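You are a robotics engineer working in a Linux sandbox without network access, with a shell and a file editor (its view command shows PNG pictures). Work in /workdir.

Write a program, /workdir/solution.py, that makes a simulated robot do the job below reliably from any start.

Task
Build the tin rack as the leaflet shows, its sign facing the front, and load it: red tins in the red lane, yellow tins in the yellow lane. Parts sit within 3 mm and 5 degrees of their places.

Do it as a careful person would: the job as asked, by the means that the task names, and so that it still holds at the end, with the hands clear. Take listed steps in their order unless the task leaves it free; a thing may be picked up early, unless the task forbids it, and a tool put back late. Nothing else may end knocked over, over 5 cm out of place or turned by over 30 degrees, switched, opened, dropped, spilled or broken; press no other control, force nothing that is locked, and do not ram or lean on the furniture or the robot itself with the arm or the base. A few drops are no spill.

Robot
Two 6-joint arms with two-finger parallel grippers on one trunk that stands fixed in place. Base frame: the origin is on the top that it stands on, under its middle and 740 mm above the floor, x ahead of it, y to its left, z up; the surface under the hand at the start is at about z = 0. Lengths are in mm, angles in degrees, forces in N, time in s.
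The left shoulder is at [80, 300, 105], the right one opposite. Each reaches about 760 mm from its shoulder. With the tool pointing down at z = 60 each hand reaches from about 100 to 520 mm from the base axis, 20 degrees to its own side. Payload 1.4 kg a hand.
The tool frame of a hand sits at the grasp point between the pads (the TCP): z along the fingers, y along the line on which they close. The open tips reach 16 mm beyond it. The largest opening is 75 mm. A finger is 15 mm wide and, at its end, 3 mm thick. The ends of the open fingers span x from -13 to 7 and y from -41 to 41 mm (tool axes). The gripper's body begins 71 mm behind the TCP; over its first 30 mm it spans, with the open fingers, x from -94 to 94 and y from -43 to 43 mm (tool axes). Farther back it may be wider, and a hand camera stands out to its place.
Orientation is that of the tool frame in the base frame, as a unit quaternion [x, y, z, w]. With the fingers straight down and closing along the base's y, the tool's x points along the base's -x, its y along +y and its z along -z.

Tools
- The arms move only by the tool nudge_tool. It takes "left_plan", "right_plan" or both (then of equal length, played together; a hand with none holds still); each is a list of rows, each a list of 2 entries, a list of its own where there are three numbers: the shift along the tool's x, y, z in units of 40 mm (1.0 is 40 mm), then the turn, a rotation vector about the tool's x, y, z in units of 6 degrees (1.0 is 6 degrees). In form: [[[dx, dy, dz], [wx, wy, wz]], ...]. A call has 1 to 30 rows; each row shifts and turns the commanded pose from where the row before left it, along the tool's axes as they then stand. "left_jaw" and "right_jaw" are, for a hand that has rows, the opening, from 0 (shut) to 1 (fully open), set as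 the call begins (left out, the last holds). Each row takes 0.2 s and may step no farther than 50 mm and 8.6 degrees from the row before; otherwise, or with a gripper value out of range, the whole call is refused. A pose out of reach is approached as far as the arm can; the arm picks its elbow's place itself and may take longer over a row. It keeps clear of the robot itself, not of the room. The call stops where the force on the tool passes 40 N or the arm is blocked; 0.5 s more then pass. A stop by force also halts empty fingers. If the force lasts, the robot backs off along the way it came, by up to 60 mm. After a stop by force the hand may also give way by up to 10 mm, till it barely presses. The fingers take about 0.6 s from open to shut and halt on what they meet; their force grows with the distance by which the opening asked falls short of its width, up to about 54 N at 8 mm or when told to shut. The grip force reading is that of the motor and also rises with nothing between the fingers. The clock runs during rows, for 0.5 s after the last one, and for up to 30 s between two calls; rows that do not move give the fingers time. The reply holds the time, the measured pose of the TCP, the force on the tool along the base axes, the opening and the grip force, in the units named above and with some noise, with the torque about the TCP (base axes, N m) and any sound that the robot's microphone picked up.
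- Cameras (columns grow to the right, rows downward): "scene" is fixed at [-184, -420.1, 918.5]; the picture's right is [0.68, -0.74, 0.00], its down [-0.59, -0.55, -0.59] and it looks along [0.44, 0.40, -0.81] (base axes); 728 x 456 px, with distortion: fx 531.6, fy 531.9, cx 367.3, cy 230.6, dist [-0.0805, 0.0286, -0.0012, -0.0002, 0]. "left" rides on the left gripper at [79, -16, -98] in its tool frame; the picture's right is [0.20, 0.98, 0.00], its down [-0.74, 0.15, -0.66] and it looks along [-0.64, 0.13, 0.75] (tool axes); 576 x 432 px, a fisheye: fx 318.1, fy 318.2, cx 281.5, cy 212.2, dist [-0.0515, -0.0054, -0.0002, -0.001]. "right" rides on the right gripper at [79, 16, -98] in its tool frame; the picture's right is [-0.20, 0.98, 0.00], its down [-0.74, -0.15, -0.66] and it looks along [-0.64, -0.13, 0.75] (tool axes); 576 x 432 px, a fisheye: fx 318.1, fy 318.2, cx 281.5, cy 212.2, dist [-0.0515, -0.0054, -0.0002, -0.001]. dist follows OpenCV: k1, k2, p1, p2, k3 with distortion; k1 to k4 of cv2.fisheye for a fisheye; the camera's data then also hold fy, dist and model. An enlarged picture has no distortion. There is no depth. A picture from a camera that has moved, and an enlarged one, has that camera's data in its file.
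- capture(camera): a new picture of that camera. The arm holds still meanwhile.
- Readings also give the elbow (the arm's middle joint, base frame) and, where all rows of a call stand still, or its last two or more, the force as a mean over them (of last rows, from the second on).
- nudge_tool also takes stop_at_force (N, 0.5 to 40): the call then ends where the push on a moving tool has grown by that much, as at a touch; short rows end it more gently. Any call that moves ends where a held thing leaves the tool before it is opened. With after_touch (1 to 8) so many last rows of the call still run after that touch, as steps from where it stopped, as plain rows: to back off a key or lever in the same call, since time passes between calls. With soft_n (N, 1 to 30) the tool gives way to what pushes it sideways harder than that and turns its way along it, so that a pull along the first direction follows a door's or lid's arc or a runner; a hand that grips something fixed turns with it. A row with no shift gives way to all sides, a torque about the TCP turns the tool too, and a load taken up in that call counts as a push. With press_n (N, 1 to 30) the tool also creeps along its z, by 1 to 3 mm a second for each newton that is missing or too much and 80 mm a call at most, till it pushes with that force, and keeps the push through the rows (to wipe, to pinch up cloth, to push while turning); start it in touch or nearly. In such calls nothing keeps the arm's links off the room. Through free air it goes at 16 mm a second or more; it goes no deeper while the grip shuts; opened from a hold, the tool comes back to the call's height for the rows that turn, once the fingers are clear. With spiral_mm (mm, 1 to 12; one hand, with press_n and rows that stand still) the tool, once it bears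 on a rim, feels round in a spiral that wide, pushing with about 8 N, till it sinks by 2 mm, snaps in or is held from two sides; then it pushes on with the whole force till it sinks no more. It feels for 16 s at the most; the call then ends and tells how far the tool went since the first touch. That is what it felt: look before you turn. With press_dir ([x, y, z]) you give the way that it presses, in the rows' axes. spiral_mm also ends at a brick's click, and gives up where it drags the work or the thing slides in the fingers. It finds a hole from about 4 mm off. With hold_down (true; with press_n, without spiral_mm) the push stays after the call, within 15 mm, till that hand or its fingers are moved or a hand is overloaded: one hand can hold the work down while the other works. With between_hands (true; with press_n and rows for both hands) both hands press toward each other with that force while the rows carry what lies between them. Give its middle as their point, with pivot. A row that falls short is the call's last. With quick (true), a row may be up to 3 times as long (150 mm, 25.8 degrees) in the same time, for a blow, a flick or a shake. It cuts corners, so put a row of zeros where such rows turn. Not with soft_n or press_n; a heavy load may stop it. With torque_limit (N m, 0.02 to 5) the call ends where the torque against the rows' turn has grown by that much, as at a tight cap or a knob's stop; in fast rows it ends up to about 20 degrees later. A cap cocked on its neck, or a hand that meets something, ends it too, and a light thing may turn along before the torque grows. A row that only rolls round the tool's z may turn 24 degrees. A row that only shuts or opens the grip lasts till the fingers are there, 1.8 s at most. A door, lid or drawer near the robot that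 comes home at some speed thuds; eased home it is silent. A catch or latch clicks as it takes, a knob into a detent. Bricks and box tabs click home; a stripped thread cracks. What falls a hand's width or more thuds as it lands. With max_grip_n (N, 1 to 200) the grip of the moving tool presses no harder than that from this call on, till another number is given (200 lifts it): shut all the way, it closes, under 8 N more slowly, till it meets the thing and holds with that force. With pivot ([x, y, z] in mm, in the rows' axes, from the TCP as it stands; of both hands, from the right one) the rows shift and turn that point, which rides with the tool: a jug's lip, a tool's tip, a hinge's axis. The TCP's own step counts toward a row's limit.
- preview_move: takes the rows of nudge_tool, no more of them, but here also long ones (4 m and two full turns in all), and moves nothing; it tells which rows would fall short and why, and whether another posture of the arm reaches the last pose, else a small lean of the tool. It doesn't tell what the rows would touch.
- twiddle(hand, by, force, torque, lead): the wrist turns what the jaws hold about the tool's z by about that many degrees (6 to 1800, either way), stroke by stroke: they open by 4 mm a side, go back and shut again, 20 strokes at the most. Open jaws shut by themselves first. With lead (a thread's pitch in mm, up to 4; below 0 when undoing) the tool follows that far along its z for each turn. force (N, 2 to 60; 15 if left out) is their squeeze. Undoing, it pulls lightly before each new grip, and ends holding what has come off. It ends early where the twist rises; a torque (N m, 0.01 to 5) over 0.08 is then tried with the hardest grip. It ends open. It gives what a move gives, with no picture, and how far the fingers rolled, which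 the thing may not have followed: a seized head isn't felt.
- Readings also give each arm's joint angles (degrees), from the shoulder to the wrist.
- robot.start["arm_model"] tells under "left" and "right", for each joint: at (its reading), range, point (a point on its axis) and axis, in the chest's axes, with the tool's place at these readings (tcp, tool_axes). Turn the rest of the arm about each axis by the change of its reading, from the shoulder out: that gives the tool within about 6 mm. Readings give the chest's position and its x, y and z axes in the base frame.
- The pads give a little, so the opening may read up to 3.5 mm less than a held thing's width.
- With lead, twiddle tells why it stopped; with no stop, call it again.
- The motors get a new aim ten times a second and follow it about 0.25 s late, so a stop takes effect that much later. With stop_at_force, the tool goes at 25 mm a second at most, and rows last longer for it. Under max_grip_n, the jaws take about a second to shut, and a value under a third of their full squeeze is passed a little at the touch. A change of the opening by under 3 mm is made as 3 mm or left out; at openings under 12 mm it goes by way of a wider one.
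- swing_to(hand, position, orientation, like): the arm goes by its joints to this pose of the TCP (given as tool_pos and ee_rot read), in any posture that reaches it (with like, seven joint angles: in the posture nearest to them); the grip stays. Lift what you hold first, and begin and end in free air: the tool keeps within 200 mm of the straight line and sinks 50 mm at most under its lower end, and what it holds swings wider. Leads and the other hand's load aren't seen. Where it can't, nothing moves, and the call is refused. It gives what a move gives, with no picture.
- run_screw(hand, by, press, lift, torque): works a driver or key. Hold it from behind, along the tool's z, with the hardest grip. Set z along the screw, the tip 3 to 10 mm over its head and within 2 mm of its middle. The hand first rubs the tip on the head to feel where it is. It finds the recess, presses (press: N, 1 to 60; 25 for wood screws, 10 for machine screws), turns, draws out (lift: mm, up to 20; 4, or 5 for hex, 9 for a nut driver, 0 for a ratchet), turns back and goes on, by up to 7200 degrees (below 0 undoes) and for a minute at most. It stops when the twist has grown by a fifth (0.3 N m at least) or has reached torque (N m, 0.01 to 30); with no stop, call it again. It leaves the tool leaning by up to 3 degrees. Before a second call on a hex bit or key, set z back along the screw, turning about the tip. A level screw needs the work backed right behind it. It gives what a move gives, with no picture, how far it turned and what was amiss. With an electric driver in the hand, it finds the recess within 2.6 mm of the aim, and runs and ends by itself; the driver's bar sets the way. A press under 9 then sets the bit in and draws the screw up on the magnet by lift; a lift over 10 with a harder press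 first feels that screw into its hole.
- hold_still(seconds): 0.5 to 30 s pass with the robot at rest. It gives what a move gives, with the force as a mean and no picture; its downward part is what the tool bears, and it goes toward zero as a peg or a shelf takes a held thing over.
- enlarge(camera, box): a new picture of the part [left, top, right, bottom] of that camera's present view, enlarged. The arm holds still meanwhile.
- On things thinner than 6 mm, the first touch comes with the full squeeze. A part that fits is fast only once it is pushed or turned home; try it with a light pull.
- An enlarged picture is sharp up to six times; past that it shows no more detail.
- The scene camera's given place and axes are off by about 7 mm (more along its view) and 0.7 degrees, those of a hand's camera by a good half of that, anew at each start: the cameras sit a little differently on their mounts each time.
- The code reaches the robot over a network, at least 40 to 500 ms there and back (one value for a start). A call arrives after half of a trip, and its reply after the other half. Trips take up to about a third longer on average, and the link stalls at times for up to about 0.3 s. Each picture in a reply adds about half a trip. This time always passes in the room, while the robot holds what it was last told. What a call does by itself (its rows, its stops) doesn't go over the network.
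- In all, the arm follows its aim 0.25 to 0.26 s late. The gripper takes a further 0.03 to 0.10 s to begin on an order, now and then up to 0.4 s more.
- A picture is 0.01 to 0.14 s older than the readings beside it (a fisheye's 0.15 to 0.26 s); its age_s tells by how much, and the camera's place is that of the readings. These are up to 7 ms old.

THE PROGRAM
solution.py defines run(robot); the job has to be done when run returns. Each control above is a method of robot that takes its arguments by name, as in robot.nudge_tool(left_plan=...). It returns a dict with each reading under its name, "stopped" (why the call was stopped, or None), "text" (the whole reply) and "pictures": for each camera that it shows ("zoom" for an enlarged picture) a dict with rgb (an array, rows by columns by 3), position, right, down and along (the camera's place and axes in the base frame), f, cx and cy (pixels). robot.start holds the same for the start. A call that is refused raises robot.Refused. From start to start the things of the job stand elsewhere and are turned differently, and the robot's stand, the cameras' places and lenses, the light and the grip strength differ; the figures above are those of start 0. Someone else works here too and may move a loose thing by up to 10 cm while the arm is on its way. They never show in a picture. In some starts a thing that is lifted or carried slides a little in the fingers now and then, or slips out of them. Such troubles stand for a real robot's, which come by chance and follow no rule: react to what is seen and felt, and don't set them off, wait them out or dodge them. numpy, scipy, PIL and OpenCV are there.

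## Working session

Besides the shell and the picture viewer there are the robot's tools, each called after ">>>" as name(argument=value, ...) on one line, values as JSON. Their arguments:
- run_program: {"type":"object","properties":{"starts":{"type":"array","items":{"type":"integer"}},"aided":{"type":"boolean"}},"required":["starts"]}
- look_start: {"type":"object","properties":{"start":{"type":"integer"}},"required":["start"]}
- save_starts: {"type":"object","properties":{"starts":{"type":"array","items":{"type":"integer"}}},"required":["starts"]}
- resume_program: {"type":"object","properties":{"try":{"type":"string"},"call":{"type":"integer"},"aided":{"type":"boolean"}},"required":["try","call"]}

Start 0 reads:
time: 0.0
left_tool_pos: [396.1, 296.1, 120.6]
left_ee_rot: [-0.001, 1.0, -0.003, -0.006]
left_wrist_force: [-0.1, -0.6, 1.1]
left_wrist_torque: [0.02, 0.03, 0.01]
left_finger_gap: 74.9
left_finger_force: 0.1
left_joint angles: [0.4, 24.9, 0.0, 75.3, 80.5, 89.7, 0.5]
left_elbow: [191.0, 299.1, 345.0]
right_tool_pos: [397.0, -296.0, 123.8]
right_ee_rot: [-0.008, 1.0, 0.004, -0.009]
right_wrist_force: [0.2, -0.3, 0.0]
right_wrist_torque: [-0.01, 0.03, 0.0]
right_finger_gap: 74.9
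right_finger_force: 0.0
right_joint angles: [0.5, 25.5, 0.0, 73.6, 81.9, 89.6, -0.4]
right_elbow: [194.2, -298.8, 343.1]
chest position: [-0.1, 0.1, 105.1]
chest axes: [[1.0, 0.0, 0.0], [0.0, 1.0, 0.0], [0.0, 0.0, 1.0]]
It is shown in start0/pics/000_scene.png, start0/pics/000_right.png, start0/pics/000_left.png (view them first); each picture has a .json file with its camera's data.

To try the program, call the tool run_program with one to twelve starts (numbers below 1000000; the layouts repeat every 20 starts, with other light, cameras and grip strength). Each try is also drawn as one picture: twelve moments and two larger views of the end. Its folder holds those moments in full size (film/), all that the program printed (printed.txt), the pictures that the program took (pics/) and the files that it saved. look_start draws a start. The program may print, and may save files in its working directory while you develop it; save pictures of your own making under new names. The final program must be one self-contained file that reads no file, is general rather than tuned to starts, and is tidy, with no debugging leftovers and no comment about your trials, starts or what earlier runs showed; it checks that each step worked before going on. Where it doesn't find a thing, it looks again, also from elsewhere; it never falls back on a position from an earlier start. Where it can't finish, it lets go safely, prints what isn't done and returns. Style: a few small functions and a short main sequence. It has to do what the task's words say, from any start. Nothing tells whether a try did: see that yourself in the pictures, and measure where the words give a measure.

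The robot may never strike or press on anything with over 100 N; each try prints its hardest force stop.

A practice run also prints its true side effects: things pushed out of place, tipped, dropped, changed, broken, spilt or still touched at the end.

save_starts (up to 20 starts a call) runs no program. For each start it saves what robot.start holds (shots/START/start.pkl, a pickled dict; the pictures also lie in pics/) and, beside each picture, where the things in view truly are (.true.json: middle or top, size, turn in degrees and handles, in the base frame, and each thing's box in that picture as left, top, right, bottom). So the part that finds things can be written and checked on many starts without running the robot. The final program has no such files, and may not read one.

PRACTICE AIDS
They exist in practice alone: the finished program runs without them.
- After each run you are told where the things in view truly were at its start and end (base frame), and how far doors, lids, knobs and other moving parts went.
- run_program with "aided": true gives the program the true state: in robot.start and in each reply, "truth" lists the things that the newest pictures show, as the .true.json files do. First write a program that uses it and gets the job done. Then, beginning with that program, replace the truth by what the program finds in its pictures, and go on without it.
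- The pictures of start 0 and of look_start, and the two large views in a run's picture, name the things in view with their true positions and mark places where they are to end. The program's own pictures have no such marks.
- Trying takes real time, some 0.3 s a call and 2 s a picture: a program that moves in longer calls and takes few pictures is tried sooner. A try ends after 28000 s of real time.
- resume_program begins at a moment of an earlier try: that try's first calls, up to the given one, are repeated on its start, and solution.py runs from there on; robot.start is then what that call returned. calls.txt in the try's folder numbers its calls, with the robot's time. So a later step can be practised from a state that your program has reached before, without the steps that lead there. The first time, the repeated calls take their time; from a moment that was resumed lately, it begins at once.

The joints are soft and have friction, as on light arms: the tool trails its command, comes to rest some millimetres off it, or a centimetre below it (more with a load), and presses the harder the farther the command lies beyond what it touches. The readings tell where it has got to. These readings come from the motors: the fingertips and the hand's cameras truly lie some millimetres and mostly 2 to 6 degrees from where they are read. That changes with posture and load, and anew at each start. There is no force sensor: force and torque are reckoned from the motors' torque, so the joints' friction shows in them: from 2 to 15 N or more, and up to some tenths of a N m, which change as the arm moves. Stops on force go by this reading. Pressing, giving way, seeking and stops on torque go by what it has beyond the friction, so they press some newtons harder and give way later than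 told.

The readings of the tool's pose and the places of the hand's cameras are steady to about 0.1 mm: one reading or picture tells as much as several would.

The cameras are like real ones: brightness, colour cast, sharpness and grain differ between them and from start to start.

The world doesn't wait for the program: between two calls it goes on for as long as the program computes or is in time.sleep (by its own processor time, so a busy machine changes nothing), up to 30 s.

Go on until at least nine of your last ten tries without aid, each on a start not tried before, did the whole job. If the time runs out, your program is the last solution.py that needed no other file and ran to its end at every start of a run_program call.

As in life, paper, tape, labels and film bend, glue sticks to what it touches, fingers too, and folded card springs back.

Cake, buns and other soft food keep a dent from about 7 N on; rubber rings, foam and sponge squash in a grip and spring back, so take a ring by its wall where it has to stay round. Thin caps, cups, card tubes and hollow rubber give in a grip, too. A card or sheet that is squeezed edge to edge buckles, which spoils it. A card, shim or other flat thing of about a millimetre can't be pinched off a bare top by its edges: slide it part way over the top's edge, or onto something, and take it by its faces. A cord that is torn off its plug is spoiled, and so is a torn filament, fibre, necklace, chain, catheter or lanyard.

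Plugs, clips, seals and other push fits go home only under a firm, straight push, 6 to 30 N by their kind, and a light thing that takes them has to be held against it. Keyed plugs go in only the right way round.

```bash
cd /workdir; ls -laR . | head -50; cat start0/pics/*.json; nproc; free -g; python3 -V; pip list 2>/dev/null
```

```text
.:
total 16
drwxr-xr-x  4 agent agent 4096 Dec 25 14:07 .
drwxr-xr-x 22 root  root  4096 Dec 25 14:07 ..
drwxr-xr-x  2 agent agent 4096 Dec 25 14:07 pics
drwxr-xr-x  3 agent agent 4096 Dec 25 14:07 start0

./pics:
total 8
drwxr-xr-x 2 agent agent 4096 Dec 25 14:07 .
drwxr-xr-x 4 agent agent 4096 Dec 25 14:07 ..

./start0:
total 12
drwxr-xr-x 3 agent agent 4096 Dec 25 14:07 .
drwxr-xr-x 4 agent agent 4096 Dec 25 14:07 ..
drwxr-xr-x 2 agent agent 4096 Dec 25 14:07 pics

./start0/pics:
total 1224
drwxr-xr-x 2 agent agent   4096 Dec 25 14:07 .
drwxr-xr-x 3 agent agent   4096 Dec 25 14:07 ..
-rw-r--r-- 1 agent agent    270 Jan  1  1970 000_left.json
-rw-r--r-- 1 agent agent 343322 Jan  1  1970 000_left.png
-rw-r--r-- 1 agent agent    274 Jan  1  1970 000_right.json
-rw-r--r-- 1 agent agent 385751 Jan  1  1970 000_right.png
-rw-r--r-- 1 agent agent    275 Jan  1  1970 000_scene.json
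-rw-r--r-- 1 agent agent 497374 Jan  1  1970 000_scene.png
{"position": [318.3, 279.6, 220.5], "right": [-0.204, 0.979, -0.0025], "down": [0.7456, 0.157, 0.6476], "along": [0.6344, 0.1302, -0.7619], "f": 318.1, "cx": 281.5, "cy": 212.2, "fy": 318.2, "dist": [-0.0515, -0.0054, -0.0002, -0.001], "model": "fisheye", "age_s": 0.22}{"position": [319.7, -281.4, 224.0], "right": [0.1879, 0.9821, 0.0051], "down": [0.752, -0.1471, 0.6426], "along": [0.6319, -0.1169, -0.7662], "f": 318.1, "cx": 281.5, "cy": 212.2, "fy": 318.2, "dist": [-0.0515, -0.0054, -0.0002, -0.001], "model": "fisheye", "age_s": 0.187}{"position": [-184.0, -420.1, 918.5], "right": [0.6755, -0.7374, 0.0], "down": [-0.595, -0.5451, -0.5906], "along": [0.4355, 0.3989, -0.807], "f": 531.6, "cx": 367.3, "cy": 230.6, "fy": 531.9, "dist": [-0.0805, 0.0286, -0.0012, -0.0002, 0], "model": "radial", "age_s": 0.028}2
               total        used        free      shared  buff/cache   available
Mem:               3           0           3           0           0           3
Swap:              0           0           0
Python 3.13.15
```

View /workdir/start0/pics/000_scene.png

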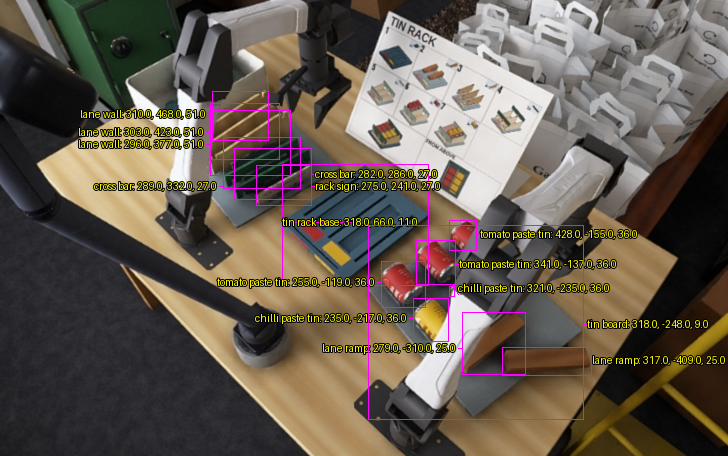

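View /workdir/start0/pics/000_right.png

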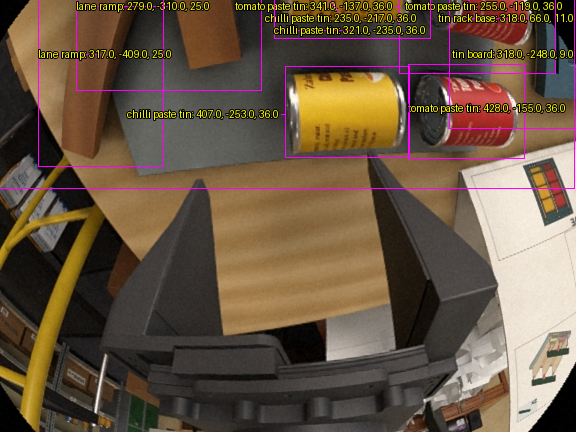

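View /workdir/start0/pics/000_left.png

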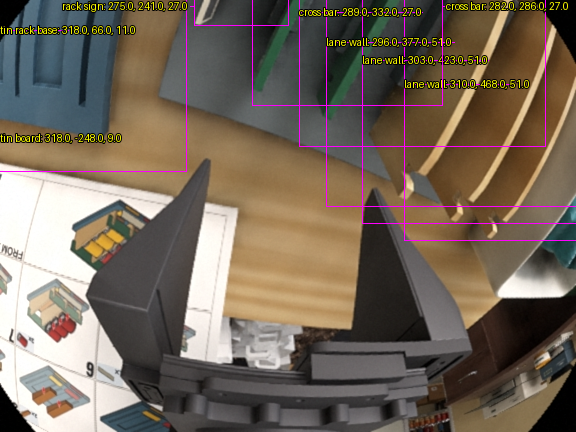

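>>> save_starts(starts=[0,1,2,3,4,5,6,7,8,9,10,11,12,13,14,15,16,17,18,19])

```text
shots/0: start.pkl, pics/000_scene.true.json, pics/000_right.true.json, pics/000_left.true.json
shots/1: start.pkl, pics/000_scene.true.json, pics/000_right.true.json, pics/000_left.true.json
shots/2: start.pkl, pics/000_scene.true.json, pics/000_right.true.json, pics/000_left.true.json
shots/3: start.pkl, pics/000_scene.true.json, pics/000_right.true.json, pics/000_left.true.json
shots/4: start.pkl, pics/000_scene.true.json, pics/000_right.true.json, pics/000_left.true.json
shots/5: start.pkl, pics/000_scene.true.json, pics/000_right.true.json, pics/000_left.true.json
shots/6: start.pkl, pics/000_scene.true.json, pics/000_right.true.json, pics/000_left.true.json
shots/7: start.pkl, pics/000_scene.true.json, pics/000_right.true.json, pics/000_left.true.json
shots/8: start.pkl, pics/000_scene.true.json, pics/000_right.true.json, pics/000_left.true.json
shots/9: start.pkl, pics/000_scene.true.json, pics/000_right.true.json, pics/000_left.true.json
shots/10: start.pkl, pics/000_scene.true.json, pics/000_right.true.json, pics/000_left.true.json
shots/11: start.pkl, pics/000_scene.true.json, pics/000_right.true.json, pics/000_left.true.json
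shots/12: start.pkl, pics/000_scene.true.json, pics/000_right.true.json, pics/000_left.true.json
shots/13: start.pkl, pics/000_scene.true.json, pics/000_right.true.json, pics/000_left.true.json
shots/14: start.pkl, pics/000_scene.true.json, pics/000_right.true.json, pics/000_left.true.json
shots/15: start.pkl, pics/000_scene.true.json, pics/000_right.true.json, pics/000_left.true.json
shots/16: start.pkl, pics/000_scene.true.json, pics/000_right.true.json, pics/000_left.true.json
shots/17: start.pkl, pics/000_scene.true.json, pics/000_right.true.json, pics/000_left.true.json
shots/18: start.pkl, pics/000_scene.true.json, pics/000_right.true.json, pics/000_left.true.json
shots/19: start.pkl, pics/000_scene.true.json, pics/000_right.true.json, pics/000_left.true.json
```

```bash
cd /workdir; ls -R shots | head -40; ls pics | head; python3 -c "
import numpy, scipy, cv2, PIL; print(numpy.__version__, scipy.__version__, cv2.__version__, PIL.__version__)"; python3 -c "import matplotlib; print(matplotlib.__version__)"; which gcc g++ cc
```

```text
shots:
0
1
10
11
12
13
14
15
16
17
18
19
2
3
4
5
6
7
8
9

shots/0:
pics
start.pkl

shots/0/pics:
000_left.json
000_left.png
000_left.true.json
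000_right.json
000_right.png
000_right.true.json
000_scene.json
000_scene.png
000_scene.true.json

shots/1:
pics
start.pkl
2.3.5 1.16.1 4.12.0 12.3.0Traceback (most recent call last):
  File "<string>", line 1, in <module>
    import matplotlib; print(matplotlib.__version__)
    ^^^^^^^^^^^^^^^^^
ModuleNotFoundError: No module named 'matplotlib'
which: no gcc in (/usr/local/sbin:/usr/local/bin:/usr/sbin:/usr/bin:/sbin:/bin)
which: no g++ in (/usr/local/sbin:/usr/local/bin:/usr/sbin:/usr/bin:/sbin:/bin)
which: no cc in (/usr/local/sbin:/usr/local/bin:/usr/sbin:/usr/bin:/sbin:/bin)
```

```bash
cd /workdir; cat shots/0/pics/000_scene.true.json; echo; cat shots/0/pics/000_left.true.json | head -c 1500; python3 -c "
import pickle
d=pickle.load(open('shots/0/start.pkl','rb'))
for k,v in d.items():
    if k=='pictures':
        for c,p in v.items(): print(c,{a:(b.shape if a=='rgb' else b) for a,b in p.items()})
    else: print(k,':',v)
"
```

```text
{"time_s": 0.0, "things": [{"name": "tin rack base", "centre": [318.0, 66.0, 11.0], "size": [200.0, 244.0, 21.0], "yaw": -94.0, "tilt": 0, "foot_top_z": [0.0, 21.0], "box": [282, 164, 428, 285]}, {"name": "lane wall", "centre": [310.0, 468.0, 51.0], "size": [6.0, 210.0, 83.0], "yaw": -99.0, "tilt": 0, "foot_top_z": [9.0, 92.0], "box": [212, 91, 268, 140]}, {"name": "lane wall", "centre": [303.0, 423.0, 51.0], "size": [6.0, 210.0, 83.0], "yaw": -99.0, "tilt": 0, "foot_top_z": [9.0, 92.0], "box": [210, 103, 279, 159]}, {"name": "lane wall", "centre": [296.0, 377.0, 51.0], "size": [6.0, 210.0, 83.0], "yaw": -99.0, "tilt": 0, "foot_top_z": [9.0, 92.0], "box": [210, 110, 290, 175]}, {"name": "cross bar", "centre": [289.0, 332.0, 27.0], "size": [196.0, 6.0, 36.0], "yaw": -9.0, "tilt": 0, "foot_top_z": [9.0, 45.0], "box": [223, 137, 300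, 188]}, {"name": "cross bar", "centre": [282.0, 286.0, 27.0], "size": [196.0, 6.0, 36.0], "yaw": -9.0, "tilt": 0, "foot_top_z": [9.0, 45.0], "box": [234, 148, 311, 199]}, {"name": "lane ramp", "centre": [279.0, -310.0, 25.0], "size": [34.0, 152.0, 32.0], "yaw": 80.0, "tilt": 0, "foot_top_z": [9.0, 41.0], "box": [462, 312, 525, 374]}, {"name": "lane ramp", "centre": [317.0, -409.0, 25.0], "size": [34.0, 152.0, 32.0], "yaw": 47.0, "tilt": 0, "foot_top_z": [9.0, 41.0], "box": [502, 347, 591, 375]}, {"name": "tomato paste tin", "centre": [255.0, -119.0, 36.0], "size": [53.0, 53.0, 70.0], "yaw": -101.0, "tilt": 90, "foot_top_z": [9.0, 62.0], "box": [381, 261, 425, 307]}, {"name": "tomato paste tin", "centre": [341.0, -137.0, 36.0], "size": [53.0, 53.0, 70.0], "yaw": -101.0, "tilt": 90, "foot_top_z": [9.0, 62.0], "box": [416, 240, 455, 284]}, {"name": "tomato paste tin", "centre": [428.0, -155.0, 36.0], "size": [53.0, 53.0, 70.0], "yaw": -101.0, "tilt": 90, "foot_top_z": [9.0, 62.0], "box": [449, 220, 476, 250]}, {"name": "chilli paste tin", "centre": [235.0, -217.0, 36.0], "size": [53.0, 53.0, 70.0], "yaw": -101.0, "tilt": 90, "foot_top_z": [9.0, 62.0], "box": [413, 298, 448, 341]}, {"name": "chilli paste tin", "centre": [321.0, -235.0, 36.0], "size": [53.0, 53.0, 70.0], "yaw": -101.0, "tilt": 90, "foot_top_z": [9.0, 62.0], "box": [449, 286, 454, 296]}, {"name": "chilli paste tin", "centre": [407.0, -253.0, 36.0], "size": [53.0, 53.0, 70.0], "yaw": -101.0, "tilt": 90, "foot_top_z": [9.0, 62.0]}, {"name": "rack sign", "centre": [275.0, 241.0, 27.0], "size": [140.0, 3.0, 36.0], "yaw": -9.0, "tilt": 0, "foot_top_z": [9.0, 45.0], "box": [256, 165, 311, 205]}, {"name": "tin board", "centre": [318.0, -248.0, 9.0], "size": [310.0, 280.0, 17.0], "yaw": -102.0, "tilt": 0, "foot_top_z":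 [0.0, 17.0], "box": [368, 225, 583, 419]}]}
{"time_s": 0.0, "things": [{"name": "tin rack base", "centre": [318.0, 66.0, 11.0], "size": [200.0, 244.0, 21.0], "yaw": -94.0, "tilt": 0, "foot_top_z": [0.0, 21.0], "box": [-49, -110, 186, 171]}, {"name": "lane wall", "centre": [310.0, 468.0, 51.0], "size": [6.0, 210.0, 83.0], "yaw": -99.0, "tilt": 0, "foot_top_z": [9.0, 92.0], "box": [404, -70, 614, 240]}, {"name": "lane wall", "centre": [303.0, 423.0, 51.0], "size": [6.0, 210.0, 83.0], "yaw": -99.0, "tilt": 0, "foot_top_z": [9.0, 92.0], "box": [362, -105, 614, 223]}, {"name": "lane wall", "centre": [296.0, 377.0, 51.0], "size": [6.0, 210.0, 83.0], "yaw": -99.0, "tilt": 0, "foot_top_z": [9.0, 92.0], "box": [326, -118, 609, 206]}, {"name": "cross bar", "centre": [289.0, 332.0, 27.0], "size": [196.0, 6.0, 36.0], "yaw": -9.0, "tilt": 0, "foot_top_z": [9.0, 45.0], "box": [299, -120, 545, 146]}, {"name": "cross bar", "centre": [282.0, 286.0, 27.0], "size": [196.0, 6.0, 36.0], "yaw": -9.0, "tilt": 0, "foot_top_z": [9.0, 45.0], "box": [252, -120, 442, 105]}, {"name": "lane ramp", "centre": [279.0, -310.0, 25.0], "size": [34.0, 152.0, 32.0], "yaw": 80.0, "tilt": 0, "foot_top_z": [9.0, 41.0]}, {"name": "lane ramp", "centre": [317.0, -409.0, 25.0], "size": [34.0, 152.0, 32.0], "yaw": 47.0, "tilt": 0, "foot_top_z": [9.0, 41.0]}, {"name": "tomato paste tin", "centre": [255.0, -119.0, 36.0], "size": [53.0, 53.0, 70.0], "yaw": -101.0, "tilt": 90, "foot_top_z": [9.0, 62.0]}, {"name": "tomato paste tin", "centre": [341.0, -137.0, 36.0], "sstopped : None
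text : time: 0.0
left_tool_pos: [396.1, 296.1, 120.6]
left_ee_rot: [-0.001, 1.0, -0.003, -0.006]
left_wrist_force: [-0.1, -0.6, 1.1]
left_wrist_torque: [0.02, 0.03, 0.01]
left_finger_gap: 74.9
left_finger_force: 0.1
left_joint angles: [0.4, 24.9, 0.0, 75.3, 80.5, 89.7, 0.5]
left_elbow: [191.0, 299.1, 345.0]
right_tool_pos: [397.0, -296.0, 123.8]
right_ee_rot: [-0.008, 1.0, 0.004, -0.009]
right_wrist_force: [0.2, -0.3, 0.0]
right_wrist_torque: [-0.01, 0.03, 0.0]
right_finger_gap: 74.9
right_finger_force: 0.0
right_joint angles: [0.5, 25.5, 0.0, 73.6, 81.9, 89.6, -0.4]
right_elbow: [194.2, -298.8, 343.1]
chest position: [-0.1, 0.1, 105.1]
chest axes: [[1.0, 0.0, 0.0], [0.0, 1.0, 0.0], [0.0, 0.0, 1.0]]
time : 0.0
left_tool_pos : [396.1, 296.1, 120.6]
left_ee_rot : [-0.001, 1.0, -0.003, -0.006]
left_wrist_force : [-0.1, -0.6, 1.1]
left_wrist_torque : [0.02, 0.03, 0.01]
left_finger_gap : 74.9
left_finger_force : 0.1
left_joint angles : [0.4, 24.9, 0.0, 75.3, 80.5, 89.7, 0.5]
left_elbow : [191.0, 299.1, 345.0]
right_tool_pos : [397.0, -296.0, 123.8]
right_ee_rot : [-0.008, 1.0, 0.004, -0.009]
right_wrist_force : [0.2, -0.3, 0.0]
right_wrist_torque : [-0.01, 0.03, 0.0]
right_finger_gap : 74.9
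right_finger_force : 0.0
right_joint angles : [0.5, 25.5, 0.0, 73.6, 81.9, 89.6, -0.4]
right_elbow : [194.2, -298.8, 343.1]
chest position : [-0.1, 0.1, 105.1]
chest axes : [[1.0, 0.0, 0.0], [0.0, 1.0, 0.0], [0.0, 0.0, 1.0]]
scene {'position': array([-184. , -420.1,  918.5]), 'right': array([ 0.6755, -0.7374,  0.    ]), 'down': array([-0.595 , -0.5451, -0.5906]), 'along': array([ 0.4355,  0.3989, -0.807 ]), 'f': 531.6, 'cx': 367.3, 'cy': 230.6, 'fy': 531.9, 'dist': array([-0.0805,  0.0286, -0.0012, -0.0002,  0.    ]), 'model': 'radial', 'age_s': 0.028, 'rgb': (456, 728, 3)}
right {'position': array([ 319.7, -281.4,  224. ]), 'right': array([0.1879, 0.9821, 0.0051]), 'down': array([ 0.752 , -0.1471,  0.6426]), 'along': array([ 0.6319, -0.1169, -0.7662]), 'f': 318.1, 'cx': 281.5, 'cy': 212.2, 'fy': 318.2, 'dist': array([-0.0515, -0.0054, -0.0002, -0.001 ]), 'model': 'fisheye', 'age_s': 0.187, 'rgb': (432, 576, 3)}
left {'position': array([318.3, 279.6, 220.5]), 'right': array([-0.204 ,  0.979 , -0.0025]), 'down': array([0.7456, 0.157 , 0.6476]), 'along': array([ 0.6344,  0.1302, -0.7619]), 'f': 318.1, 'cx': 281.5, 'cy': 212.2, 'fy': 318.2, 'dist': array([-0.0515, -0.0054, -0.0002, -0.001 ]), 'model': 'fisheye', 'age_s': 0.22, 'rgb': (432, 576, 3)}
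arm_model : {'left': {'at': [0.45, 24.86, 0.0, 75.28, 80.51, 89.66, 0.53], 'range': [[-148.0, 173.0], [-88.0, 118.0], [0.0, 0.0], [2.0, 175.0], [-88.0, 88.0], [2.0, 178.0], [-118.0, 118.0]], 'point': [[60.0, 300.0, -40.9], [80.0, 299.8, 0.0], [80.0, 299.8, 0.0], [191.0, 299.0, 239.6], [442.7, 297.0, 255.5], [481.4, 296.7, 181.0], [441.5, 296.8, 146.2]], 'axis': [[0.0, 0.0, -1.0], [0.0078, 1.0, 0.0], [0.0, 0.0, 0.0], [0.0078, 1.0, 0.0], [0.0078, 1.0, 0.0], [0.9999, -0.0078, -0.0114], [0.0115, 0.0059, 0.9999]], 'slides': [False, False, False, False, False, False, False], 'tcp': [396.0, 296.0, 15.7], 'tool_axes': [[-0.9999, -0.0014, 0.0115], [-0.0015, 1.0, -0.0058], [-0.0115, -0.0059, -0.9999]]}, 'right': {'at': [0.53, 25.53, 0.0, 73.62, 81.86, 89.55, -0.37], 'range': [[-148.0, 173.0], [-88.0, 118.0], [0.0, 0.0], [2.0, 175.0], [-88.0, 88.0], [2.0, 178.0], [-118.0, 118.0]], 'point': [[60.0, -300.0, -40.9], [80.0, -299.8, 0.0], [80.0, -299.8, 0.0], [193.8, -298.7, 238.3], [445.2, -296.4, 258.5], [483.4, -296.1, 183.8], [443.3, -296.1, 149.2]], 'axis': [[0.0, 0.0, 1.0], [-0.0093, 1.0, 0.0], [0.0, 0.0, 0.0], [-0.0093, 1.0, 0.0], [-0.0093, 1.0, 0.0], [-0.9998, -0.0093, 0.0177], [-0.0178, 0.0076, -0.9998]], 'slides': [False, False, False, False, False, False, False], 'tcp': [397.0, -295.8, 19.0], 'tool_axes': [[-0.9997, -0.0157, 0.0176], [-0.0156, 0.9998, 0.0079], [-0.0178, 0.0076, -0.9998]]}}
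```

View /workdir/shots/0/pics/000_scene.png

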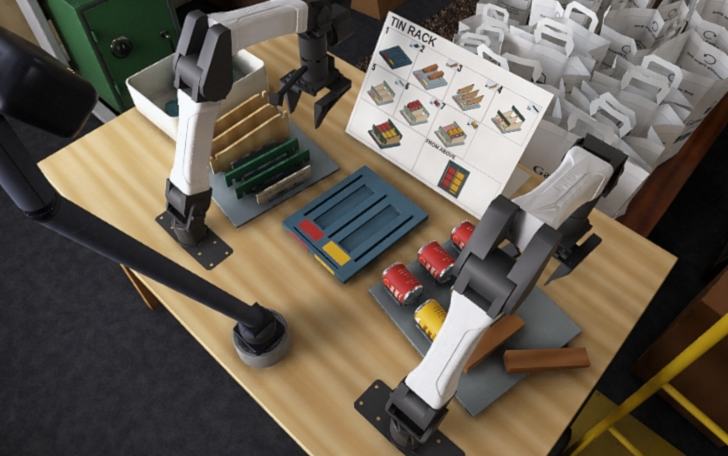

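```bash
cd /workdir; mkdir -p v; python3 -c "
import cv2, numpy as np
for k in range(4):
    ims=[cv2.imread(f'shots/{i}/pics/000_scene.png') for i in range(1+k*6,min(20,7+k*6))]
    ims=[cv2.resize(i,(728,456)) if i.shape[:2]!=(456,728) else i for i in ims]
    while len(ims)<6: ims.append(ims[0]*0)
    cv2.imwrite(f'v/m{k}.png',np.vstack([np.hstack(ims[j:j+2]) for j in (0,2,4)]))
"
python3 -c "
import json,pickle
for i in range(20):
    t={}
    for c in ['scene']:
        th=json.load(open(f'shots/{i}/pics/000_{c}.true.json'))['things']
    d=pickle.load(open(f'shots/{i}/start.pkl','rb'))
    p=d['pictures']['scene']
    print('==',i,p['position'],p['along'],p['f'],p['rgb'].shape,d['left_tool_pos'],d['right_tool_pos'],d['chest position'], d['arm_model']['left']['point'][0])
    for x in th: print('   ',x['name'],x['centre'],x['size'],x['yaw'],x['tilt'])
" > v/all.txt; head -120 v/all.txt
cat > solution.py <<'E'
import numpy as np
from PIL import Image
def run(robot):
    for i,b in enumerate([[340,0,570,230],[365,10,465,110],[440,50,550,150],[350,70,460,170],[410,100,520,210],[270,150,440,290],[190,80,350,230],[360,210,600,420]]):
        r=robot.enlarge(camera='scene',box=b)
        p=r['pictures']['zoom']
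        print({k:(v.shape if k=='rgb' else v) for k,v in p.items()}, r['time'])
    print(r['text'])
E
```

```text
== 0 [-184.  -420.1  918.5] [ 0.4355  0.3989 -0.807 ] 531.6 (456, 728, 3) [396.1, 296.1, 120.6] [397.0, -296.0, 123.8] [-0.1, 0.1, 105.1] [60.0, 300.0, -40.9]
    tin rack base [318.0, 66.0, 11.0] [200.0, 244.0, 21.0] -94.0 0
    lane wall [310.0, 468.0, 51.0] [6.0, 210.0, 83.0] -99.0 0
    lane wall [303.0, 423.0, 51.0] [6.0, 210.0, 83.0] -99.0 0
    lane wall [296.0, 377.0, 51.0] [6.0, 210.0, 83.0] -99.0 0
    cross bar [289.0, 332.0, 27.0] [196.0, 6.0, 36.0] -9.0 0
    cross bar [282.0, 286.0, 27.0] [196.0, 6.0, 36.0] -9.0 0
    lane ramp [279.0, -310.0, 25.0] [34.0, 152.0, 32.0] 80.0 0
    lane ramp [317.0, -409.0, 25.0] [34.0, 152.0, 32.0] 47.0 0
    tomato paste tin [255.0, -119.0, 36.0] [53.0, 53.0, 70.0] -101.0 90
    tomato paste tin [341.0, -137.0, 36.0] [53.0, 53.0, 70.0] -101.0 90
    tomato paste tin [428.0, -155.0, 36.0] [53.0, 53.0, 70.0] -101.0 90
    chilli paste tin [235.0, -217.0, 36.0] [53.0, 53.0, 70.0] -101.0 90
    chilli paste tin [321.0, -235.0, 36.0] [53.0, 53.0, 70.0] -101.0 90
    chilli paste tin [407.0, -253.0, 36.0] [53.0, 53.0, 70.0] -101.0 90
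    rack sign [275.0, 241.0, 27.0] [140.0, 3.0, 36.0] -9.0 0
    tin board [318.0, -248.0, 9.0] [310.0, 280.0, 17.0] -102.0 0
== 1 [-396.6 -767.1  947.1] [ 0.5146  0.5774 -0.6338] 566.0 (456, 728, 3) [398.3, 295.7, 112.5] [396.5, -295.8, 124.2] [0.0, 0.1, 105.2] [60.0, 300.0, -40.9]
    tin rack base [353.0, 121.0, 11.0] [200.0, 244.0, 21.0] -81.0 0
    lane wall [332.0, 523.0, 51.0] [6.0, 210.0, 83.0] -96.0 0
    lane wall [327.0, 477.0, 51.0] [6.0, 210.0, 83.0] -96.0 0
    lane wall [322.0, 432.0, 51.0] [6.0, 210.0, 83.0] -96.0 0
    cross bar [318.0, 386.0, 27.0] [196.0, 6.0, 36.0] -6.0 0
    cross bar [313.0, 340.0, 27.0] [196.0, 6.0, 36.0] -6.0 0
    lane ramp [341.0, -285.0, 25.0] [34.0, 152.0, 32.0] -89.0 0
    lane ramp [331.0, -379.0, 24.0] [34.0, 152.0, 32.0] 126.0 8
    tomato paste tin [251.0, -104.0, 36.0] [53.0, 53.0, 70.0] -90.0 90
    tomato paste tin [339.0, -104.0, 36.0] [53.0, 53.0, 70.0] -90.0 90
    tomato paste tin [427.0, -103.0, 36.0] [53.0, 53.0, 70.0] -90.0 90
    chilli paste tin [252.0, -204.0, 36.0] [53.0, 53.0, 70.0] -90.0 90
    chilli paste tin [340.0, -204.0, 36.0] [53.0, 53.0, 70.0] -90.0 90
    chilli paste tin [428.0, -203.0, 36.0] [53.0, 53.0, 70.0] -91.0 90
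    rack sign [308.0, 294.0, 27.0] [140.0, 3.0, 36.0] -6.0 0
    tin board [340.0, -217.0, 9.0] [310.0, 280.0, 17.0] -89.0 0
== 2 [-664.9 -981.8 1121.3] [ 0.5567  0.5822 -0.5926] 566.0 (456, 728, 3) [397.0, 295.3, 128.4] [396.7, -295.8, 124.1] [0.0, 0.1, 105.0] [60.0, 300.0, -40.9]
    tin rack base [304.0, 98.0, 11.0] [200.0, 244.0, 21.0] -103.0 0
    lane wall [350.0, 523.0, 51.0] [6.0, 210.0, 83.0] -90.0 0
    lane wall [349.0, 477.0, 51.0] [6.0, 210.0, 83.0] -90.0 0
    lane wall [349.0, 431.0, 51.0] [6.0, 210.0, 83.0] -90.0 0
    cross bar [349.0, 385.0, 27.0] [196.0, 6.0, 36.0] 0.0 0
    cross bar [348.0, 339.0, 27.0] [196.0, 6.0, 36.0] 0.0 0
    lane ramp [342.0, -280.0, 25.0] [34.0, 152.0, 32.0] -92.0 0
    lane ramp [356.0, -366.0, 25.0] [34.0, 152.0, 32.0] -92.0 0
    tomato paste tin [260.0, -97.0, 36.0] [53.0, 53.0, 70.0] -96.0 90
    tomato paste tin [348.0, -99.0, 36.0] [53.0, 53.0, 70.0] -96.0 90
    tomato paste tin [436.0, -102.0, 36.0] [53.0, 53.0, 70.0] -96.0 90
    chilli paste tin [257.0, -196.0, 36.0] [53.0, 53.0, 70.0] -96.0 90
    chilli paste tin [345.0, -199.0, 36.0] [53.0, 53.0, 70.0] -96.0 90
    chilli paste tin [433.0, -202.0, 36.0] [53.0, 53.0, 70.0] -96.0 90
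    rack sign [348.0, 293.0, 27.0] [140.0, 3.0, 36.0] 0.0 0
    tin board [344.0, -212.0, 9.0] [310.0, 280.0, 17.0] -92.0 0
== 3 [ -316.  -1011.8  1356.7] [ 0.3662  0.5707 -0.735 ] 566.0 (456, 728, 3) [396.5, 295.2, 127.1] [397.1, -295.5, 124.3] [-0.1, 0.0, 105.0] [60.0, 300.0, -40.9]
    tin rack base [318.0, 132.0, 11.0] [200.0, 244.0, 21.0] -85.0 0
    lane wall [333.0, 517.0, 51.0] [6.0, 210.0, 83.0] -88.0 0
    lane wall [335.0, 471.0, 51.0] [6.0, 210.0, 83.0] -88.0 0
    lane wall [337.0, 425.0, 51.0] [6.0, 210.0, 83.0] -88.0 0
    cross bar [339.0, 379.0, 27.0] [196.0, 6.0, 36.0] 2.0 0
    cross bar [341.0, 333.0, 27.0] [196.0, 6.0, 36.0] 2.0 0
    lane ramp [556.0, -334.0, 16.0] [34.0, 152.0, 32.0] 80.0 0
    lane ramp [287.0, -364.0, 23.0] [34.0, 152.0, 32.0] -10.0 5
    tomato paste tin [239.0, -76.0, 36.0] [53.0, 53.0, 70.0] -83.0 90
    tomato paste tin [327.0, -73.0, 36.0] [53.0, 53.0, 70.0] -83.0 90
    tomato paste tin [415.0, -69.0, 36.0] [53.0, 53.0, 70.0] -83.0 90
    chilli paste tin [243.0, -176.0, 36.0] [53.0, 53.0, 70.0] -83.0 90
    chilli paste tin [331.0, -173.0, 36.0] [53.0, 53.0, 70.0] -83.0 90
    chilli paste tin [419.0, -169.0, 36.0] [53.0, 53.0, 70.0] -83.0 90
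    rack sign [343.0, 287.0, 27.0] [140.0, 3.0, 36.0] 2.0 0
    plywood parts board [338.0, 402.0, 15.0] [270.0, 280.0, 29.0] -88.0 0
== 4 [-140.8 -913.6 1029.2] [ 0.2923  0.6497 -0.7017] 563.4 (456, 728, 3) [391.2, 295.1, 121.3] [396.0, -295.7, 124.4] [-0.0, -0.0, 105.1] [60.0, 300.0, -40.9]
    tin rack base [323.0, 27.0, 11.0] [200.0, 244.0, 21.0] -91.0 0
    lane wall [282.0, 420.0, 51.0] [6.0, 210.0, 83.0] -86.0 0
    lane wall [285.0, 374.0, 51.0] [6.0, 210.0, 83.0] -86.0 0
    lane wall [288.0, 328.0, 51.0] [6.0, 210.0, 83.0] -86.0 0
    cross bar [291.0, 282.0, 27.0] [196.0, 6.0, 36.0] 4.0 0
    cross bar [294.0, 236.0, 27.0] [196.0, 6.0, 36.0] 4.0 0
    lane ramp [310.0, -344.0, 25.0] [34.0, 152.0, 32.0] -96.0 0
    lane ramp [263.0, -445.0, 23.0] [34.0, 152.0, 32.0] 128.0 6
    tomato paste tin [241.0, -155.0, 36.0] [53.0, 53.0, 70.0] -95.0 90
    tomato paste tin [329.0, -164.0, 36.0] [53.0, 53.0, 70.0] -95.0 90
    tomato paste tin [416.0, -173.0, 36.0] [53.0, 53.0, 70.0] -95.0 90
    chilli paste tin [231.0, -254.0, 36.0] [53.0, 53.0, 70.0] -95.0 90
    chilli paste tin [319.0, -263.0, 36.0] [53.0, 53.0, 70.0] -95.0 90
    chilli paste tin [406.0, -272.0, 36.0] [53.0, 53.0, 70.0] -96.0 90
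    rack sign [297.0, 190.0, 27.0] [140.0, 3.0, 36.0] 4.0 0
    tin board [317.0, -276.0, 9.0] [310.0, 280.0, 17.0] -96.0 0
== 5 [-315.5  656.4  565.8] [ 0.6761 -0.5597 -0.4791] 566.0 (456, 728, 3) [396.1, 295.5, 120.8] [396.9, -296.1, 124.2] [-0.1, 0.0, 104.9] [60.0, 300.0, -40.9]
    tin rack base [307.0, 81.0, 11.0] [200.0, 244.0, 21.0] -84.0 0
    lane wall [345.0, 475.0, 51.0] [6.0, 210.0, 83.0] -90.0 0
    lane wall [345.0, 429.0, 51.0] [6.0, 210.0, 83.0] -90.0 0
    lane wall [345.0, 383.0, 51.0] [6.0, 210.0, 83.0] -90.0 0
    cross bar [345.0, 337.0, 27.0] [196.0, 6.0, 36.0] 0.0 0
    cross bar [345.0, 291.0, 27.0] [196.0, 6.0, 36.0] 0.0 0
    lane ramp [291.0, -429.0, 16.0] [34.0, 152.0, 32.0] 90.0 0
    lane ramp [484.0, -329.0, 25.0] [34.0, 152.0, 32.0] 115.0 0
    tomato paste tin [257.0, -107.0, 36.0] [53.0, 53.0, 70.0] -103.0 90
    tomato paste tin [345.0, -107.0, 36.0] [53.0, 53.0, 70.0] -103.0 90
    tomato paste tin [433.0, -107.0, 36.0] [53.0, 53.0, 70.0] -103.0 90
    chilli paste tin [257.0, -207.0, 36.0] [53.0, 53.0, 70.0] -103.0 90
    chilli paste tin [345.0, -207.0, 36.0] [53.0, 53.0, 70.0] -103.0 90
    chilli paste tin [433.0, -207.0, 36.0] [53.0, 53.0, 70.0] -103.0 90
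    rack sign [345.0, 245.0, 27.0] [140.0, 3.0, 36.0] 0.0 0
    plywood parts board [345.0, 360.0, 15.0] [270.0, 280.0, 29.0] -90.0 0
== 6 [-252.3  678.1  705.5] [ 0.5187 -0.5915 -0.6173] 513.0 (456, 728, 3) [394.4, 295.9, 124.6] [396.7, -296.4, 124.2] [0.1, 0.1, 104.9] [60.0, 300.0, -40.9]
    tin rack base [270.0, 90.0, 11.0] [200.0, 244.0, 21.0] -97.0 0
    lane wall [295.0, 475.0, 51.0] [6.0, 210.0, 83.0] -90.0 0
    lane wall [295.0, 429.0, 51.0] [6.0, 210.0, 83.0] -90.0 0
    lane wall [295.0, 383.0, 51.0] [6.0, 210.0, 83.0] -90.0 0
    cross bar [295.0, 337.0, 27.0] [196.0, 6.0, 36.0] 0.0 0
    cross bar [295.0, 291.0, 27.0] [196.0, 6.0, 36.0] 0.0 0
    lane ramp [280.0, -305.0, 25.0] [34.0, 152.0, 32.0] -88.0 0
    lane ramp [384.0, -416.0, 22.0] [34.0, 152.0, 32.0] -41.0 6
    tomato paste tin [187.0, -127.0, 36.0] [53.0, 53.0, 70.0] -101.0 90
    tomato paste tin [275.0, -124.0, 36.0] [53.0, 53.0, 70.0] -101.0 90
    tomato paste tin [363.0, -122.0, 36.0] [53.0, 53.0, 70.0] -101.0 90
    chilli paste tin [190.0, -227.0, 36.0] [53.0, 53.0, 70.0] -101.0 90
    chilli paste tin [278.0, -224.0, 36.0] [53.0, 53.0, 70.0] -101.0 90
    chilli paste tin [366.0, -222.0, 36.0] [53.0, 53.0, 70.0] -102.0 90
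    rack sign [295.0, 245.0, 27.0] [140.0, 3.0, 36.0] 0.0 0
    plywood parts board [295.0, 360.0, 15.0] [270.0, 280.0, 29.0] -90.0 0
== 7 [-326.5  553.3 1207.9] [ 0.4633 -0.3447 -0.8164] 566.0 (456, 728, 3) [396.7, 296.0, 126.7] [397.6, -295.5, 124.4] [0.0, -0.1, 105.0] [60.0, 300.0, -40.9]
```

>>> run_program(starts=[0])

```text
start 0: the program crashed; ended at 0 s after 1 calls; force stops 0; side effects: none; picture: runs/002_start0/film.png
truly, at the start (base frame, mm): tin rack base middle [318.0, 66.0, 11.0], turned -94.0 degrees; lane wall middle [310.0, 468.0, 51.0], turned -99.0 degrees; lane wall middle [303.0, 423.0, 51.0], turned -99.0 degrees; lane wall middle [296.0, 377.0, 51.0], turned -99.0 degrees; cross bar middle [289.0, 332.0, 27.0], turned -9.0 degrees; cross bar middle [282.0, 286.0, 27.0], turned -9.0 degrees; lane ramp middle [279.0, -310.0, 25.0], turned 80.0 degrees; lane ramp middle [317.0, -409.0, 25.0], turned 47.0 degrees; tomato paste tin middle [255.0, -119.0, 36.0], turned -101.0 degrees; tomato paste tin middle [341.0, -137.0, 36.0], turned -101.0 degrees; tomato paste tin middle [428.0, -155.0, 36.0], turned -101.0 degrees; chilli paste tin middle [235.0, -217.0, 36.0], turned -101.0 degrees; chilli paste tin middle [321.0, -235.0, 36.0], turned -101.0 degrees; chilli paste tin middle [407.0, -253.0, 36.0], turned -101.0 degrees; rack sign middle [275.0, 241.0, 27.0], turned -9.0 degrees; tin board middle [318.0, -248.0, 9.0], turned -102.0 degrees
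truly, at the end (base frame, mm): tin rack base middle [318.0, 66.0, 11.0], turned -94.0 degrees; lane wall middle [310.0, 468.0, 51.0], turned -99.0 degrees; lane wall middle [303.0, 423.0, 51.0], turned -99.0 degrees; lane wall middle [296.0, 377.0, 51.0], turned -99.0 degrees; cross bar middle [289.0, 332.0, 27.0], turned -9.0 degrees; cross bar middle [282.0, 286.0, 27.0], turned -9.0 degrees; lane ramp middle [279.0, -310.0, 25.0], turned 80.0 degrees; lane ramp middle [317.0, -409.0, 25.0], turned 47.0 degrees; tomato paste tin middle [255.0, -119.0, 36.0], turned -101.0 degrees; tomato paste tin middle [341.0, -137.0, 36.0], turned -101.0 degrees; tomato paste tin middle [428.0, -155.0, 36.0], turned -101.0 degrees; chilli paste tin middle [235.0, -217.0, 36.0], turned -101.0 degrees; chilli paste tin middle [321.0, -235.0, 36.0], turned -101.0 degrees; chilli paste tin middle [407.0, -253.0, 36.0], turned -101.0 degrees; rack sign middle [275.0, 241.0, 27.0], turned -9.0 degrees; tin board middle [318.0, -248.0, 9.0], turned -102.0 degrees
Traceback (most recent call last):
  File "solution.py", line 7, in run
    print({k:(v.shape if k=='rgb' else v) for k,v in p.items()}, r['time'])
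                                                                 ~^^^^^^^^
KeyError: 'time'
```

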